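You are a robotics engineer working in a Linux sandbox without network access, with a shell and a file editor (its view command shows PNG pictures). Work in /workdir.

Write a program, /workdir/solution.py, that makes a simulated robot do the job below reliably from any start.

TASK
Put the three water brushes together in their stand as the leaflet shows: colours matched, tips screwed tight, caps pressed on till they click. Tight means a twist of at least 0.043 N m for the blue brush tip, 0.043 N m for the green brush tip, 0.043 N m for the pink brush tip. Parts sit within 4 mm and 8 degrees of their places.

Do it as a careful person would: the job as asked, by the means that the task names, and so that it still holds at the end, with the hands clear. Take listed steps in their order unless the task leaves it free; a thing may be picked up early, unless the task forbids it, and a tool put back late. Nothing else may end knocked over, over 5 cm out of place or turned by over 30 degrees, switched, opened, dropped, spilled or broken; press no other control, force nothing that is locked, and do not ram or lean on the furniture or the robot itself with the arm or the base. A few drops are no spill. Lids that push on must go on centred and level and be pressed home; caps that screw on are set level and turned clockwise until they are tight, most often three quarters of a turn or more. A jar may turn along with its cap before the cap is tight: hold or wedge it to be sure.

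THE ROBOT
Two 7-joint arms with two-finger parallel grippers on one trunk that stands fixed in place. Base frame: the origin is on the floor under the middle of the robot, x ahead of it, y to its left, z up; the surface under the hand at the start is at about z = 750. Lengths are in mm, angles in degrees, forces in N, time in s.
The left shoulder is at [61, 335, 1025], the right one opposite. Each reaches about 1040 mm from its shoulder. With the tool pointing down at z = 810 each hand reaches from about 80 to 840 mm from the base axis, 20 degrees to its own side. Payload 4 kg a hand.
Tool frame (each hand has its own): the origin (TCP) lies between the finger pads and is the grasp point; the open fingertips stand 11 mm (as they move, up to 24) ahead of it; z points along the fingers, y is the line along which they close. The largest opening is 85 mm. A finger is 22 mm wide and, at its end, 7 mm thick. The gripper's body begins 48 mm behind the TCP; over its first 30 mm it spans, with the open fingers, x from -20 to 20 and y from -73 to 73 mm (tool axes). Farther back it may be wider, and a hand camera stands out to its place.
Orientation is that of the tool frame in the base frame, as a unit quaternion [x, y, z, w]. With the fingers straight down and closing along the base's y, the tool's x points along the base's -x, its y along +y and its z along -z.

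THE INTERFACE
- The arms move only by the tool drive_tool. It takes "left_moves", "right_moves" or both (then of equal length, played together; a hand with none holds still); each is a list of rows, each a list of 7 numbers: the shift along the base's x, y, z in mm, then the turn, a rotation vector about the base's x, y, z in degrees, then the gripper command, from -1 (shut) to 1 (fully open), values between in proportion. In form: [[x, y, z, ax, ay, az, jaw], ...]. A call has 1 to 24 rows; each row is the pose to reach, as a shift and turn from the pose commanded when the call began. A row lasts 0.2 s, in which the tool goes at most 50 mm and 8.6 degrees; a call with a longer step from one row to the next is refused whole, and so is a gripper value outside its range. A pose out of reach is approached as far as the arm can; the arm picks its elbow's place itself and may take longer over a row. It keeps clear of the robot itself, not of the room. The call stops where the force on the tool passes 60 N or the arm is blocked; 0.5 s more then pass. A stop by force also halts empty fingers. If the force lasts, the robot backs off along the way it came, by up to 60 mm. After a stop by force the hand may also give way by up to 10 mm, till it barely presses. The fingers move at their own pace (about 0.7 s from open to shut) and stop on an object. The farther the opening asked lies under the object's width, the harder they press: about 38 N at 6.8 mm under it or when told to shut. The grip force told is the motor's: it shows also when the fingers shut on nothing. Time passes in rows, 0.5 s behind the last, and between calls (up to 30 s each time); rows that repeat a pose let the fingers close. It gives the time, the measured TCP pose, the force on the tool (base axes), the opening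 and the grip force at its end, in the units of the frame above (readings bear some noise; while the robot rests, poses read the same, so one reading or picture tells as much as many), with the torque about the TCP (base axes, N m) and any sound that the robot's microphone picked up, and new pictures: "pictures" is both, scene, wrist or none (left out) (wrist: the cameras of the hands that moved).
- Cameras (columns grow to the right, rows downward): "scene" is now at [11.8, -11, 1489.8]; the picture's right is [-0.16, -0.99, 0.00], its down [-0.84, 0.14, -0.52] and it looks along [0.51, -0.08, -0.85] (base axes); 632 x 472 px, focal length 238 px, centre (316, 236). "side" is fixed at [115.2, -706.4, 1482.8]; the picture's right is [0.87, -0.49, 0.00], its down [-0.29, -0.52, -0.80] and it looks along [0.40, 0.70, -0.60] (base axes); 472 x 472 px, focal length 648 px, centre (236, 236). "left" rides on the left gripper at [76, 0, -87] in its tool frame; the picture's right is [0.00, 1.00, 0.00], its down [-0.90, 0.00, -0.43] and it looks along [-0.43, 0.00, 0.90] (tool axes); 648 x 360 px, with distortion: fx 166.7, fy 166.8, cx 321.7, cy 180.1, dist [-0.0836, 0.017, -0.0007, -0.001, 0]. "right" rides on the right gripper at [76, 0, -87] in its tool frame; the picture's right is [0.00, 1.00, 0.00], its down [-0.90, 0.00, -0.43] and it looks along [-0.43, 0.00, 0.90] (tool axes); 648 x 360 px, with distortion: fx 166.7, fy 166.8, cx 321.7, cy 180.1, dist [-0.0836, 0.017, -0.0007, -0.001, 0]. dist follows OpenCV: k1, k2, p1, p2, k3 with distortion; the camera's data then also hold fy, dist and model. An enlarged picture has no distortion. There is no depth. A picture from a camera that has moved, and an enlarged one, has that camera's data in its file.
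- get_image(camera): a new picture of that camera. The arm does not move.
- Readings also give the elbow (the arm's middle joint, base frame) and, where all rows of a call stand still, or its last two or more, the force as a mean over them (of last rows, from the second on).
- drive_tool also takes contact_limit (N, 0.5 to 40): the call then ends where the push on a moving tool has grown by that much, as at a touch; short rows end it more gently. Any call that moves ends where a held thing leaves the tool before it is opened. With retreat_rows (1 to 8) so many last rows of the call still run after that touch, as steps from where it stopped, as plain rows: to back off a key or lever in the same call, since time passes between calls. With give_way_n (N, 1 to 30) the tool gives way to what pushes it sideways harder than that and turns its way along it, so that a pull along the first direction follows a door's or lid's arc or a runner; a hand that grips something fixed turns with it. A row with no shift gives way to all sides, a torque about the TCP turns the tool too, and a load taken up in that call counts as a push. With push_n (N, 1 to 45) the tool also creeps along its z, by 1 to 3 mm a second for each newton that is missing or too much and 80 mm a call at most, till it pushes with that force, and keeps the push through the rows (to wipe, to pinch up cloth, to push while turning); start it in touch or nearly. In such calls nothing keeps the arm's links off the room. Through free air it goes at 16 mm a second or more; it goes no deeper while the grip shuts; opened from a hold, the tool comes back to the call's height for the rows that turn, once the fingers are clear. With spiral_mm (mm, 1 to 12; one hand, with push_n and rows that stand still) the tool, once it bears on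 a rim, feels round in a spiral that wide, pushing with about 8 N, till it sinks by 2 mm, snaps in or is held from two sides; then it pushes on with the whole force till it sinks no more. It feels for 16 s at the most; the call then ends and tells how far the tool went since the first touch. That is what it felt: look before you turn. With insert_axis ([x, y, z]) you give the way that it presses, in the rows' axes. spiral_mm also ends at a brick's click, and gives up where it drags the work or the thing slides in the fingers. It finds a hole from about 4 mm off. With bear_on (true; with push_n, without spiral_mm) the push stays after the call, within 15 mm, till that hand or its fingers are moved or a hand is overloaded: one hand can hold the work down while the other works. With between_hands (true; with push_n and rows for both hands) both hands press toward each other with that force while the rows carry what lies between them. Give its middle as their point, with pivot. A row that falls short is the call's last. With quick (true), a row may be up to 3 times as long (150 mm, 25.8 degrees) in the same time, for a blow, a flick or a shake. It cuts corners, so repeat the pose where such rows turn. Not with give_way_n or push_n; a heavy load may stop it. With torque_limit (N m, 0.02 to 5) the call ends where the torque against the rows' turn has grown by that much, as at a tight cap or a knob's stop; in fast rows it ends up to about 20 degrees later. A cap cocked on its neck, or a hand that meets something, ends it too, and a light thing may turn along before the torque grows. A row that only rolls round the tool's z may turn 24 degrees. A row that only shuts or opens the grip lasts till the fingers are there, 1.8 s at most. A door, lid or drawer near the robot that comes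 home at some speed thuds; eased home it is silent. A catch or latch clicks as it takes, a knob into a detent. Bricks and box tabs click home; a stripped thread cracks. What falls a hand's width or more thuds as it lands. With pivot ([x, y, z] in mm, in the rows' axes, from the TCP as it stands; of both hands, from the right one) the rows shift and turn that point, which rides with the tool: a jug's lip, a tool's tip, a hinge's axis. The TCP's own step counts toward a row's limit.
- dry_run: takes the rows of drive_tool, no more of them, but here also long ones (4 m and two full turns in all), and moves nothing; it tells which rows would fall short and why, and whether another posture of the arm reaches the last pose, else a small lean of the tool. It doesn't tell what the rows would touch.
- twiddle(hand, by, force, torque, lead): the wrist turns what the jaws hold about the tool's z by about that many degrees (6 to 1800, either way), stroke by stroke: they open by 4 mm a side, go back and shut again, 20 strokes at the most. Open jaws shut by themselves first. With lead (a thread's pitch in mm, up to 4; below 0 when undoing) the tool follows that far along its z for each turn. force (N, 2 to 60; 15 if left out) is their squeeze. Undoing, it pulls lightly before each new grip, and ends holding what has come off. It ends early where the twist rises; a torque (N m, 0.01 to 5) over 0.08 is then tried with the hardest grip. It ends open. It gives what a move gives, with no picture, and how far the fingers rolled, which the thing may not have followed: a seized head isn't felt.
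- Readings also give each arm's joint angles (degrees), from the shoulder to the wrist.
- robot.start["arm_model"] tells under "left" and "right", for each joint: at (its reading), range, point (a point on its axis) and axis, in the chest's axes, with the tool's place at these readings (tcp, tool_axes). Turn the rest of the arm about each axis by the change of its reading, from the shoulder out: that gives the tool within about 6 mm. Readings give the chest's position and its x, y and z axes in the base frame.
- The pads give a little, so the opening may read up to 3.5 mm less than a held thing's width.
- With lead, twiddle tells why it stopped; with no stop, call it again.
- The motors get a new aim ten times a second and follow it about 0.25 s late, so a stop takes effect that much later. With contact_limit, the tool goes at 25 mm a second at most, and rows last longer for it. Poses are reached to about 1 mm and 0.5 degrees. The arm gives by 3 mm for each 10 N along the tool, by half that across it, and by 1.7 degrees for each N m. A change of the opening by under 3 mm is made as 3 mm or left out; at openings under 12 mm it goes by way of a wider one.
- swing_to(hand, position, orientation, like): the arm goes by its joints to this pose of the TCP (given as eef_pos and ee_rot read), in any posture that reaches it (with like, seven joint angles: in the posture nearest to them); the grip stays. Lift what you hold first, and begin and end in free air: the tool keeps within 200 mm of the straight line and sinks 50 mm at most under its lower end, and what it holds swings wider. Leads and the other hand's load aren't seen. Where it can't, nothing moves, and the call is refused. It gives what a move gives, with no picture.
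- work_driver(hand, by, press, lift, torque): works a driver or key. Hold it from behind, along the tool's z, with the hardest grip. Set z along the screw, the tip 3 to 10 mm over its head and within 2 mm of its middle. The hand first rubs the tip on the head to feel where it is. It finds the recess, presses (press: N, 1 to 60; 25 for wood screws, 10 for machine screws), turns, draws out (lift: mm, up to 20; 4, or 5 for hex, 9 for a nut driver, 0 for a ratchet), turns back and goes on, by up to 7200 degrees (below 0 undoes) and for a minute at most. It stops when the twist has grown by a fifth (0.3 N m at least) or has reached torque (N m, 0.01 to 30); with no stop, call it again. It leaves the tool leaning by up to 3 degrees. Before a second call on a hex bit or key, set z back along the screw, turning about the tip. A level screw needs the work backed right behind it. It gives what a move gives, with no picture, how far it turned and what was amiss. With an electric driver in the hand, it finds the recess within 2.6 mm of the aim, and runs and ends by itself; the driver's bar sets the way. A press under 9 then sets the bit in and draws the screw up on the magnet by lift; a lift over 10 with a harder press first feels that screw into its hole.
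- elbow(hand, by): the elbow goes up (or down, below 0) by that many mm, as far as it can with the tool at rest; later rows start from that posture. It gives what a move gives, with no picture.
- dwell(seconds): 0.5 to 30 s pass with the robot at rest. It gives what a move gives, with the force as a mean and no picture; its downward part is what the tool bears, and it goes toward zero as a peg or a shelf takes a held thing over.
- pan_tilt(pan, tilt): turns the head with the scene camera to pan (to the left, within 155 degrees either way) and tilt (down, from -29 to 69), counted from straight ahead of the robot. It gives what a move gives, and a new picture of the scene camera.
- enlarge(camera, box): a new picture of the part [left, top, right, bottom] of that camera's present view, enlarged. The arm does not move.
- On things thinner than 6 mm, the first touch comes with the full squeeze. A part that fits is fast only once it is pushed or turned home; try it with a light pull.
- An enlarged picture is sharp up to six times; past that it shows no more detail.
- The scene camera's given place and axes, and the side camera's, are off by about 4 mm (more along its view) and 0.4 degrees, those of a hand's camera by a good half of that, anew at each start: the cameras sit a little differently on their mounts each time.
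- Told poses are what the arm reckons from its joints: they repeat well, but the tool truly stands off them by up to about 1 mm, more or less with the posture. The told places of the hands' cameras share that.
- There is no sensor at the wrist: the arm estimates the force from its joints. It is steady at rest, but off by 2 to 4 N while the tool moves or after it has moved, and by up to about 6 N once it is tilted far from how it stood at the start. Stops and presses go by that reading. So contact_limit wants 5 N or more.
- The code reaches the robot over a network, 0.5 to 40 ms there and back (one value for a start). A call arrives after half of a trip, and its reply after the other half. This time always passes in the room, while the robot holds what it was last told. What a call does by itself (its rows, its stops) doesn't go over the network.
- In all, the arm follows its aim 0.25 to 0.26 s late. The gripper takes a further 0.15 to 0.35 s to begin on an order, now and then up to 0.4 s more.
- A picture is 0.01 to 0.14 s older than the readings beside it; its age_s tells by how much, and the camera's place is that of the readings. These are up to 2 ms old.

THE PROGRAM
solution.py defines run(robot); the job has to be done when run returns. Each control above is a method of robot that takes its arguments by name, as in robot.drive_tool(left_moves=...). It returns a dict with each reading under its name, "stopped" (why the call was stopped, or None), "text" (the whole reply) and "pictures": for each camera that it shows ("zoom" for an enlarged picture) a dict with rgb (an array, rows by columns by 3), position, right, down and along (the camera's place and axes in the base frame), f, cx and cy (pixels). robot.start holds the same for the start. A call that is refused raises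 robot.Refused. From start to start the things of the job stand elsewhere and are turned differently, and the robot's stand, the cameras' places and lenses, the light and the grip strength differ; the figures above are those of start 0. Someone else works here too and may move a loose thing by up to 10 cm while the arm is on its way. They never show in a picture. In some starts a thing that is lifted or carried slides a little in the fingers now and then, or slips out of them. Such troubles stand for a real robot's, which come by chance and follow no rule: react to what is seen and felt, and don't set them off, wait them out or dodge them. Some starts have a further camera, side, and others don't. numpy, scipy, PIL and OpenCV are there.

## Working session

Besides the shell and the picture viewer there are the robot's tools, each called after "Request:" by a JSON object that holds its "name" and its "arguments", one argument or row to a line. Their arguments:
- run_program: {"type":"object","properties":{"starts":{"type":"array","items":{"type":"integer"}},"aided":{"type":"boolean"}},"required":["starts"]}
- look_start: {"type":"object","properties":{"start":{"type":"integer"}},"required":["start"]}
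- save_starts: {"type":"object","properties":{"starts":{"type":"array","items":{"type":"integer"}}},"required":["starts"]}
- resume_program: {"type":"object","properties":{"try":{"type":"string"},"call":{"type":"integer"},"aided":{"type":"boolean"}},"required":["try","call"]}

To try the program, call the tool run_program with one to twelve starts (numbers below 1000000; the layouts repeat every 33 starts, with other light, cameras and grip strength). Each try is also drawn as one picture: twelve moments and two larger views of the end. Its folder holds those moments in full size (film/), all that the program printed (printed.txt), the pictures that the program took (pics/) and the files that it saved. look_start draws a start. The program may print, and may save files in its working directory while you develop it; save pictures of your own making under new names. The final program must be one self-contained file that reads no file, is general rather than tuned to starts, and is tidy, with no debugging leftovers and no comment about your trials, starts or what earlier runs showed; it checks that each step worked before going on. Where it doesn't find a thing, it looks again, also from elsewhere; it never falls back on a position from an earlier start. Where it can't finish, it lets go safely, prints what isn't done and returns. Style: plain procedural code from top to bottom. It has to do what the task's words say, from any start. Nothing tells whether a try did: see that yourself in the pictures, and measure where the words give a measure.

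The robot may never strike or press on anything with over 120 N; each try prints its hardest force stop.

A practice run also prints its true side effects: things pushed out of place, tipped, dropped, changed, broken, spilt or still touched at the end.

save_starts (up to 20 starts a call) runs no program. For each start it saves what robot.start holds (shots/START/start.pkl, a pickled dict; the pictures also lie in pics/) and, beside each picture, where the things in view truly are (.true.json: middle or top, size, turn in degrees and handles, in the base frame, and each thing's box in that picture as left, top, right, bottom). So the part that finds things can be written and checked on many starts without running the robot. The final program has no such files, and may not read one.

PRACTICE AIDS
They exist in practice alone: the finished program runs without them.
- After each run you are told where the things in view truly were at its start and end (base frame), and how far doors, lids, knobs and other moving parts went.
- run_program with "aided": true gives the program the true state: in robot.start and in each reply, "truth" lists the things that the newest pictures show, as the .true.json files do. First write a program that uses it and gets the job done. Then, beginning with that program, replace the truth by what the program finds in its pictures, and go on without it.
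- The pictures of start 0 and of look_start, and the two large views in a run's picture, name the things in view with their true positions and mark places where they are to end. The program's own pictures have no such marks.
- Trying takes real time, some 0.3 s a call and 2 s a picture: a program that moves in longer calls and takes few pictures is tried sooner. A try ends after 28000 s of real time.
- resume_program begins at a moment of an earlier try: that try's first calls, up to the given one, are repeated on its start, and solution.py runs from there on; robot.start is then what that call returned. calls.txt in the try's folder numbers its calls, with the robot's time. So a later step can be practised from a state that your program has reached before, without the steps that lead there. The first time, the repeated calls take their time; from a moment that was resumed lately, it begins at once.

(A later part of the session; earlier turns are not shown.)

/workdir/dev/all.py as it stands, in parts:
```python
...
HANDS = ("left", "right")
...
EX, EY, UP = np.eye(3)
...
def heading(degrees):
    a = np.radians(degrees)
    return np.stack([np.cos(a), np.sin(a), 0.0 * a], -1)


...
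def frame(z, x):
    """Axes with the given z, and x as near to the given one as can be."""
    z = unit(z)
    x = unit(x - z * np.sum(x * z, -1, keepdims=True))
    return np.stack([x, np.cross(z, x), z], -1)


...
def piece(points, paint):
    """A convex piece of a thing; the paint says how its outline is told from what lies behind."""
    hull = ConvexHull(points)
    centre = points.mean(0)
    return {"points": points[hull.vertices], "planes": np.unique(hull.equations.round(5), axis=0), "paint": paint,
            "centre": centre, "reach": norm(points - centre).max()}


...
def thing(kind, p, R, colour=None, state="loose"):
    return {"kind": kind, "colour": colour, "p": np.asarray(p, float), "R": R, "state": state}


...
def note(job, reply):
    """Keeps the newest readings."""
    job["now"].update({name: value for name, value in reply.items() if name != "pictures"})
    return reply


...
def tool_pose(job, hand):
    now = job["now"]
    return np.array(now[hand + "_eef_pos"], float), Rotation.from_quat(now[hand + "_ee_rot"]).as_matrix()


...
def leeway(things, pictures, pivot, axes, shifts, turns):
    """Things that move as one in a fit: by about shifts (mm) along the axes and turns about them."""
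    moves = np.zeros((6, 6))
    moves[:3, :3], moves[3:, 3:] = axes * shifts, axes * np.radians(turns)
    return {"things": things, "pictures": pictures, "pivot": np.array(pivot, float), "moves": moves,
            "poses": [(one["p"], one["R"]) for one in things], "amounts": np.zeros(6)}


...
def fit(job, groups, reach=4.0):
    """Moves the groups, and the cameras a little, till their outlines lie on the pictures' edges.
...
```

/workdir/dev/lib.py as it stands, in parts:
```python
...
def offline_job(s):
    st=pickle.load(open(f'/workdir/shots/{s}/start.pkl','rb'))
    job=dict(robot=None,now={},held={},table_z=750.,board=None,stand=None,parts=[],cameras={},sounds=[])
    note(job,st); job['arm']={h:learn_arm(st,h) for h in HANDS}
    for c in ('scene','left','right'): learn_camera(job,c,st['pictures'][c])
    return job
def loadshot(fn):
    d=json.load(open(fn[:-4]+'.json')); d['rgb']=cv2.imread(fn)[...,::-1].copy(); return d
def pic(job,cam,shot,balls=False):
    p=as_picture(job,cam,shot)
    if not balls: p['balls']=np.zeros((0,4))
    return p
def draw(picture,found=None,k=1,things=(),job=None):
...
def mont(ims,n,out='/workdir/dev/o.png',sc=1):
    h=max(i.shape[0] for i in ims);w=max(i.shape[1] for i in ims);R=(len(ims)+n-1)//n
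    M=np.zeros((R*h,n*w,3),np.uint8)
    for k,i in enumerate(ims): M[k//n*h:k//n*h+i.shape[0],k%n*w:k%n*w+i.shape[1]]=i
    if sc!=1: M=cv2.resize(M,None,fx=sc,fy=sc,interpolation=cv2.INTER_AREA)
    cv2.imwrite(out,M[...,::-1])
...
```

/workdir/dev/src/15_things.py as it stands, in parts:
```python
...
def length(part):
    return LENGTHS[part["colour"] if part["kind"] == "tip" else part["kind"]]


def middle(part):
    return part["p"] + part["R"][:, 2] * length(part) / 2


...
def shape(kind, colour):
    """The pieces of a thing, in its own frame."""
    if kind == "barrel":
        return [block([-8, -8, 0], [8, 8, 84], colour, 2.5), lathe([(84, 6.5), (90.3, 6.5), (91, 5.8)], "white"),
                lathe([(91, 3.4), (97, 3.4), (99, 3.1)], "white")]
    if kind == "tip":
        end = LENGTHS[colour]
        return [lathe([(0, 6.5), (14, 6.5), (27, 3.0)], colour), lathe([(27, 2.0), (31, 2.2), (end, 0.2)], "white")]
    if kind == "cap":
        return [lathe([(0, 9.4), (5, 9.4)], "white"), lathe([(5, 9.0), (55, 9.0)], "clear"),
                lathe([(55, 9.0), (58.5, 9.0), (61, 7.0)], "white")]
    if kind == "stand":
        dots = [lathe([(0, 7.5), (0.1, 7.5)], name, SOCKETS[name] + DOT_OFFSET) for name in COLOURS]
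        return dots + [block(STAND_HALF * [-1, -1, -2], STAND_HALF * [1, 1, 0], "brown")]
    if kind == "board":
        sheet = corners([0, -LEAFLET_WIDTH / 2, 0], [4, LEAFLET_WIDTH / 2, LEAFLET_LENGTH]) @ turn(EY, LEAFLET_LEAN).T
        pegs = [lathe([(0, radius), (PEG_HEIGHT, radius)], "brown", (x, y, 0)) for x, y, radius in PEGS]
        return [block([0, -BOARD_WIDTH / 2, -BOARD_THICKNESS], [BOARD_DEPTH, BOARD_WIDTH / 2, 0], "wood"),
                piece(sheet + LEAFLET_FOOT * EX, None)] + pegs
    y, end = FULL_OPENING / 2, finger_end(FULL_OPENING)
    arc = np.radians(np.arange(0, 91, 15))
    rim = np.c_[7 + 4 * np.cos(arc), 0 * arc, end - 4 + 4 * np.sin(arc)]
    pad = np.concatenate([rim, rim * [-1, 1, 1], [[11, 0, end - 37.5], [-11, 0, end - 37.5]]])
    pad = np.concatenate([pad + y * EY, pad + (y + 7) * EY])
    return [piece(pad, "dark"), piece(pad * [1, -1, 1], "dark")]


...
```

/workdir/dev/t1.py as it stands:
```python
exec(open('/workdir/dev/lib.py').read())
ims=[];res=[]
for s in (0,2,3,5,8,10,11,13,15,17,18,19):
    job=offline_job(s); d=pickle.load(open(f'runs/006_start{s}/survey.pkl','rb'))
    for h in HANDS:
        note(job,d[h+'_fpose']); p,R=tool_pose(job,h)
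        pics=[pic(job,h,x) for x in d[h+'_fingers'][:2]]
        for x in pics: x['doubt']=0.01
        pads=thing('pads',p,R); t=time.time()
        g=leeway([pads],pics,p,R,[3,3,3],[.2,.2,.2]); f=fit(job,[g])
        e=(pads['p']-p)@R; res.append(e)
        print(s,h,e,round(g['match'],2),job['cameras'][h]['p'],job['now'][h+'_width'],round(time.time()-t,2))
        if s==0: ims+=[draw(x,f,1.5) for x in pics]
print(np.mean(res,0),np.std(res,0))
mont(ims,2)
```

View /workdir/dev/o.png

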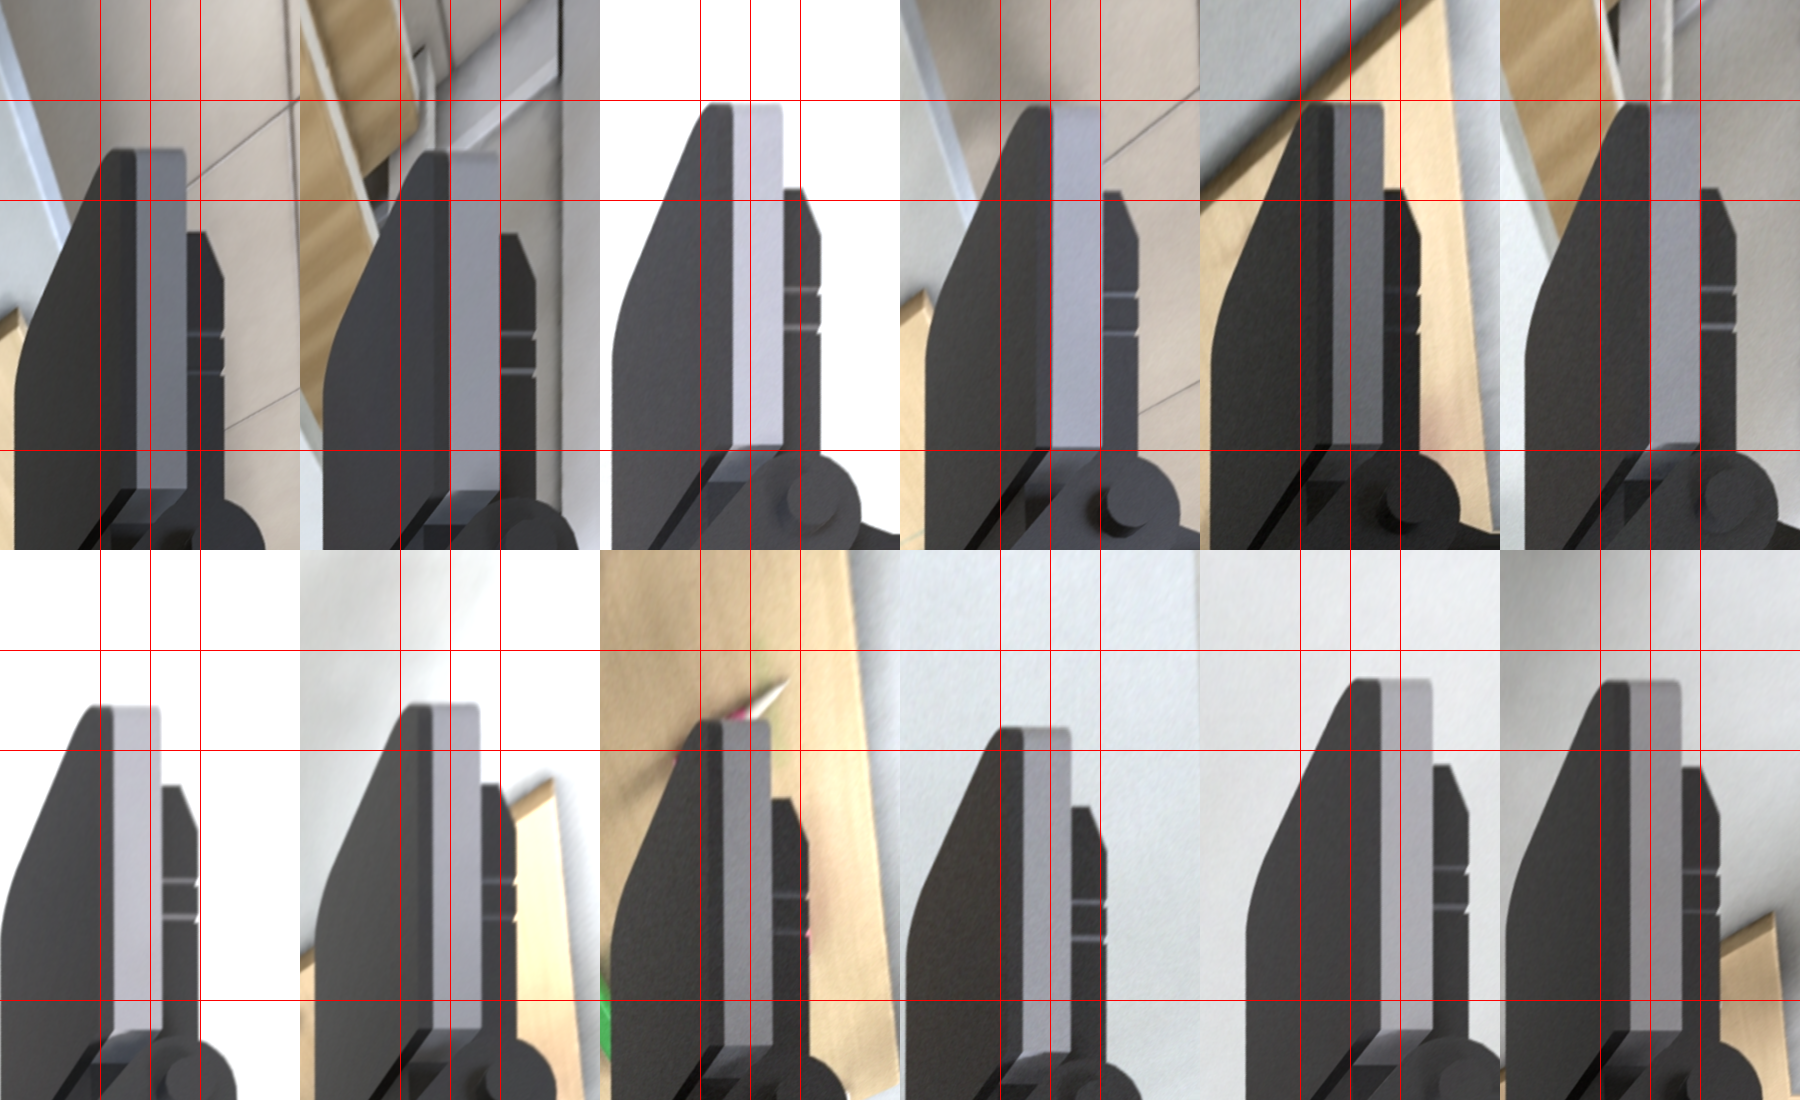

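```bash
cd /workdir && sed -i 's/pad + (y + 7) \* EY/pad + (y + 1.5) * EY/' dev/src/15_things.py && sed -i 's/f=fit(job,\[g\])/f=fit(job,[g],6)/; s/if s==0: ims/if s==3: ims/' dev/t1.py && python3 dev/t1.py | cut -c1-50 | paste - - 
```

```text
0 left [ 0.2   0.67 -3.16] 0.85 [ 75.6  -0.8 -87.6	0 right [0.17 1.01 1.4 ] 0.87 [ 75.13   0.13 -87.4
2 left [0.03 0.83 1.76] 0.81 [ 75.2    0.05 -87.6 	2 right [-2.77  0.98  0.65] 0.86 [ 75.13   0.5  -8
3 left [-2.77  0.13 -1.36] 0.84 [ 75.95  -0.52 -87	3 right [ 1.97 -2.44 -3.78] 0.87 [ 75.13  -0.28 -8
5 left [ 0.5  -1.33 -3.63] 0.88 [ 75.43  -0.25 -87	5 right [ 0.34 -4.6  -3.88] 0.9 [ 75.22   0.45 -87
8 left [ 1.09 -0.52 -1.49] 0.83 [ 76.5  -0.8 -87.8	8 right [ 2.46  0.22 -4.79] 0.87 [ 75.33  -0.8  -8
10 left [-0.16  0.8  -2.  ] 0.89 [ 75.1   0.7 -87.	10 right [ 0.05  0.19 -2.62] 0.89 [ 75.83   0.32 -
11 left [-2.64  1.87  0.77] 0.84 [ 76.3   0.  -87.	11 right [-1.22  1.73  0.08] 0.77 [ 75.6  -0.3 -87
13 left [0.99 0.9  1.65] 0.85 [ 76.1  -0.5 -87.3] 	13 right [ 2.91 -2.06  1.09] 0.85 [ 75.23  -0.32 -
15 left [-1.37  0.85 -0.22] 0.83 [ 75.    0.1 -88.	15 right [-2.52  0.81 -0.35] 0.9 [ 75.43   0.67 -8
17 left [ 4.7   1.76 -4.09] 0.86 [ 75.65   0.65 -8	17 right [ 3.44  1.24 -1.96] 0.84 [ 76.1   0.  -87
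18 left [-3.56  2.61  3.6 ] 0.85 [ 75.5    0.65 -8	18 right [ 0.84 -0.24 -3.84] 0.88 [ 76.1   0.5 -87
19 left [-0.61  3.97  1.83] 0.84 [ 75.9   0.8 -88.	19 right [ 0.6   2.75 -1.11] 0.88 [ 76.4   -0.17 -
[ 0.11  0.51 -1.06] [2.05 1.76 2.3 ]	
```

View /workdir/dev/o.png

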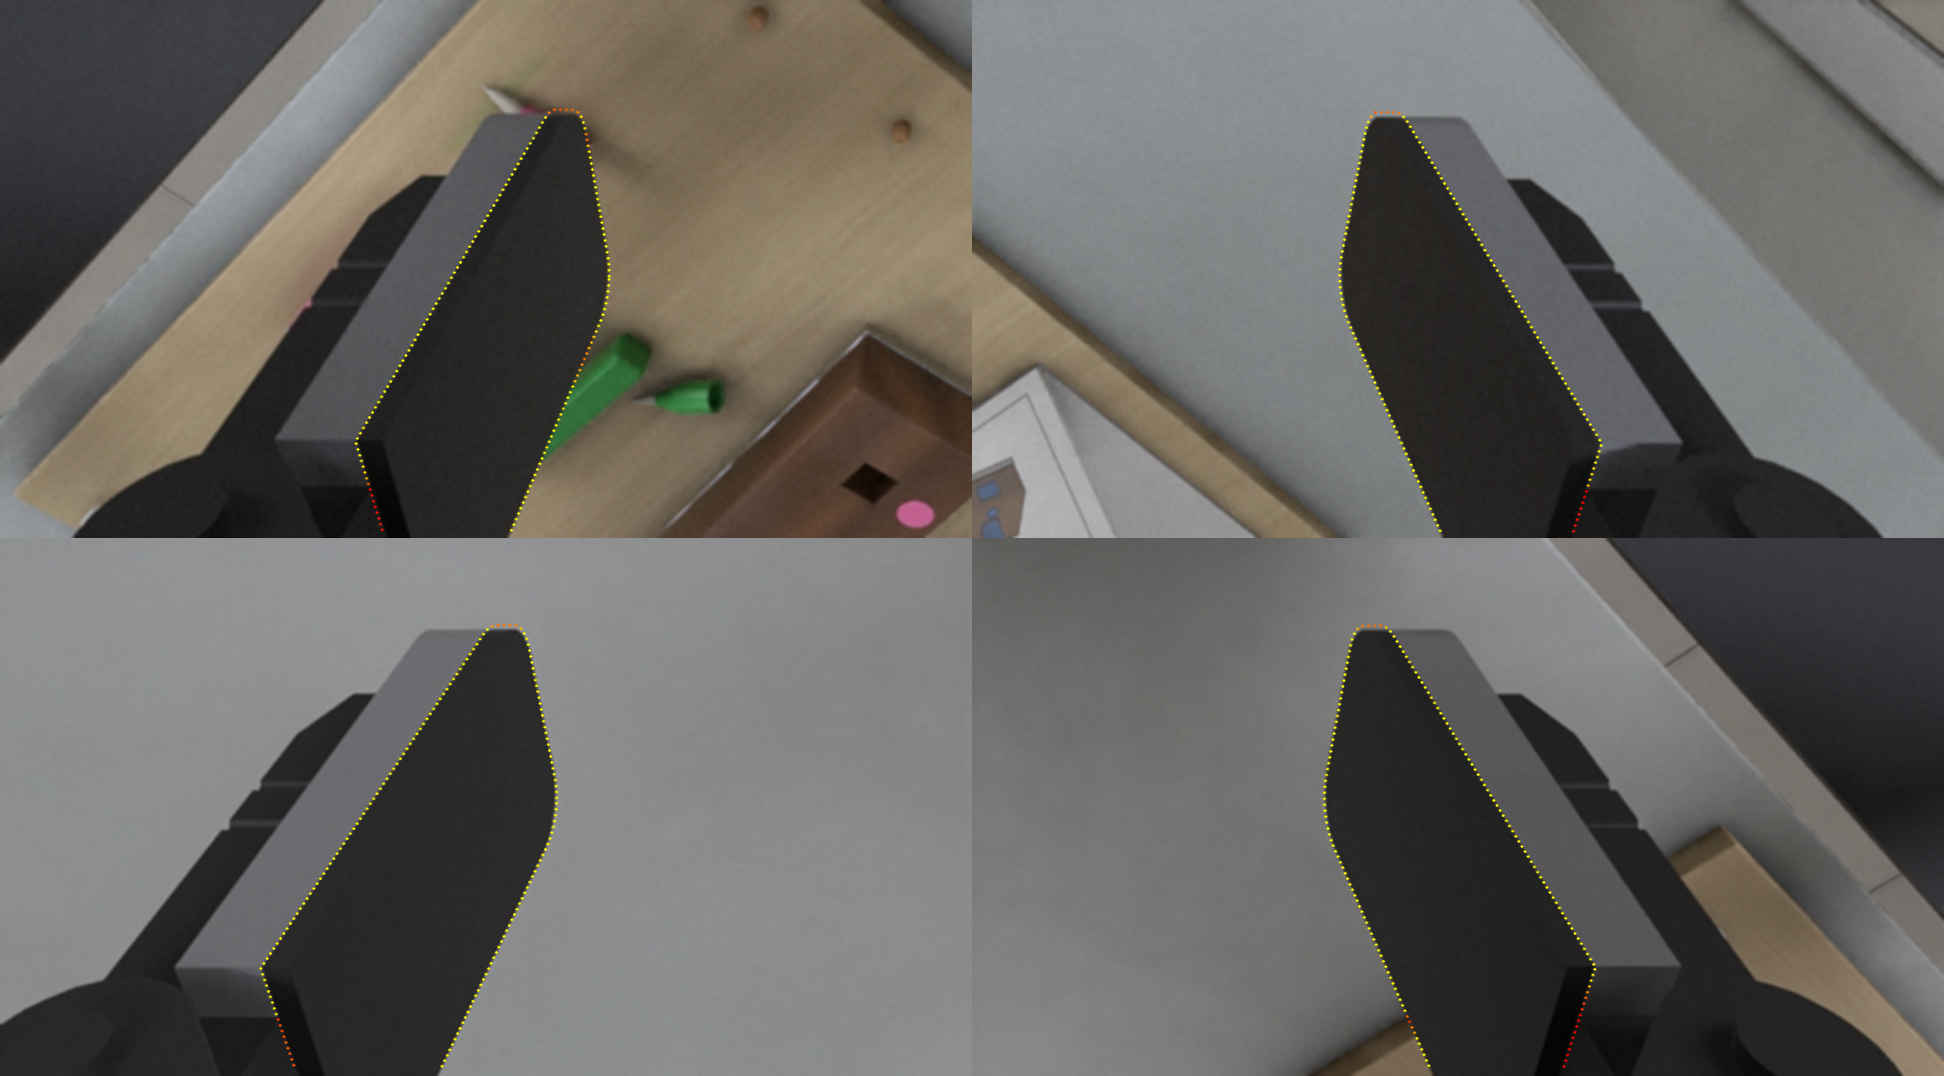

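```bash
cd /workdir && cat > dev/t3.py <<'EOF'
exec(open('/workdir/dev/lib.py').read())
from scipy.optimize import minimize
data=[]
for s in (0,3,5,10,15,18):
    job=offline_job(s); d=pickle.load(open(f'runs/006_start{s}/survey.pkl','rb'))
    for h in HANDS:
        note(job,d[h+'_fpose']); p,R=tool_pose(job,h)
        pics=[pic(job,h,x) for x in d[h+'_fingers'][:2]]
        for x in pics: x['doubt']=0.01
        pads=thing('pads',p,R); g=leeway([pads],pics,p,R,[3,3,3],[.2,.2,.2]); fit(job,[g],6)
        data.append((job,pics,pads['p'],R,p))
def run(v,show=False):
    global shape
    r,L,w,t,y=v; end=11.4
    arc=np.radians(np.arange(0,91,15)); rim=np.c_[w-r+r*np.cos(arc),0*arc,end-r+r*np.sin(arc)]
    pad=np.concatenate([rim,rim*[-1,1,1],[[w,0,end-L],[-w,0,end-L]]]); pad=np.concatenate([pad+y*EY,pad+(y+t)*EY])
    P=[piece(pad,'dark'),piece(pad*[1,-1,1],'dark')]; shape=lambda a,b:P
    m=[];e=[]
    for job,pics,q,R,p in data:
        pads=thing('pads',q,R); g=leeway([pads],pics,q,R,[3,3,3],[.2,.2,.2]); fit(job,[g],1); m.append(g['match']); e.append((pads['p']-q)@R)
    if show: print(v,np.mean(m),np.mean(e,0))
    return -np.mean(m)
v=np.array([4,37.5,11,1.5,42.6]); run(v,1)
r=minimize(lambda u:run([*u,42.6]),v[:4],method='Nelder-Mead',options=dict(maxfev=90,initial_simplex=v[:4]+np.r_[np.zeros((1,4)),np.diag([1,-.5,.3,.3])])); run([*r.x,42.6],1)
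run([5,37.5,11,1.5,42.6],1)
EOF
python3 dev/t3.py
```

```text
[ 4.  37.5 11.   1.5 42.6] 0.8702726444478864 [-0.   -0.    0.03]
[np.float64(4.957325720300492), np.float64(37.378180831888585), np.float64(10.965422847232102), np.float64(1.5427369438406213), 42.6] 0.8985006063141224 [-0.01 -0.    0.04]
[5, 37.5, 11, 1.5, 42.6] 0.8973846573703819 [ 0.01 -0.    0.08]
```

```bash
cd /workdir && python3 - <<'EOF'
p='dev/src/15_things.py'; s=open(p).read()
s=s.replace("np.c_[7 + 4 * np.cos(arc), 0 * arc, end - 4 + 4 * np.sin(arc)]","np.c_[6 + 5 * np.cos(arc), 0 * arc, end - 5 + 5 * np.sin(arc)]")
open(p,'w').write(s)
EOF
cat > dev/t4.py <<'EOF'
exec(open('/workdir/dev/lib.py').read())
job=offline_job(0)
def P(n,cam='left',run='003'):
    x=pic(job,cam,loadshot(f'runs/{run}_start0/pics/{n}_zoom.png')); x['doubt']=2; return x
def lying(kind,col,c,yaw,pitch=0):
    a=heading(yaw)*np.cos(np.radians(pitch))+UP*np.sin(np.radians(pitch))
    t=thing(kind,c,frame(a,UP),col); t['p']=t['p']-a*length(t)/2; return t
ims=[]
for t,ns in [(lying('barrel','pink',[345,-5,770],-91),['008','009']),(lying('barrel','blue',[395,-5,770],-91),['007']),(lying('tip','green',[431,80,767],136.3,-12),['011']),(lying('cap',None,[390,-152,771.3],-66.6),['020']),(thing('stand',[520,0,798],np.eye(3)),['015'])]:
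    pics=[P(n) for n in ns]
    c=middle(t) if t['kind']!='stand' else t['p']
    g=leeway([t],pics,c,np.eye(3),[3,3,2],[.5,.5,4] if t['kind'] in('barrel','stand') else [4,4,4]); f=fit(job,[g],5)
    print(t['kind'],middle(t) if t['kind']!='stand' else t['p'],t['R'][:,2],round(g['match'],2),[x['shift'] for x in pics])
    ims+=[draw(x,f,1.5) for x in pics]
mont(ims,2)
EOF
python3 dev/t4.py
```

```text
barrel [344.97  -4.45 770.8 ] [ 0.   -1.   -0.01] 0.82 [array([-0.34, -0.1 ,  1.12]), array([ 0.35, -0.15, -1.92])]
barrel [397.15  -4.73 769.  ] [-0. -1. -0.] 0.82 [array([-0.95, -0.12,  1.  ])]
tip [429.34  81.01 770.74] [-0.67  0.72 -0.18] 0.8 [array([ 0.74, -0.45, -3.74])]
cap [ 389.6  -151.89  772.59] [ 0.39 -0.92  0.02] 0.82 [array([ 0.18, -0.05, -1.29])]
stand [519.93   0.13 798.92] [-0. -0.  1.] 0.75 [array([ 0.03, -0.06, -0.92])]
```

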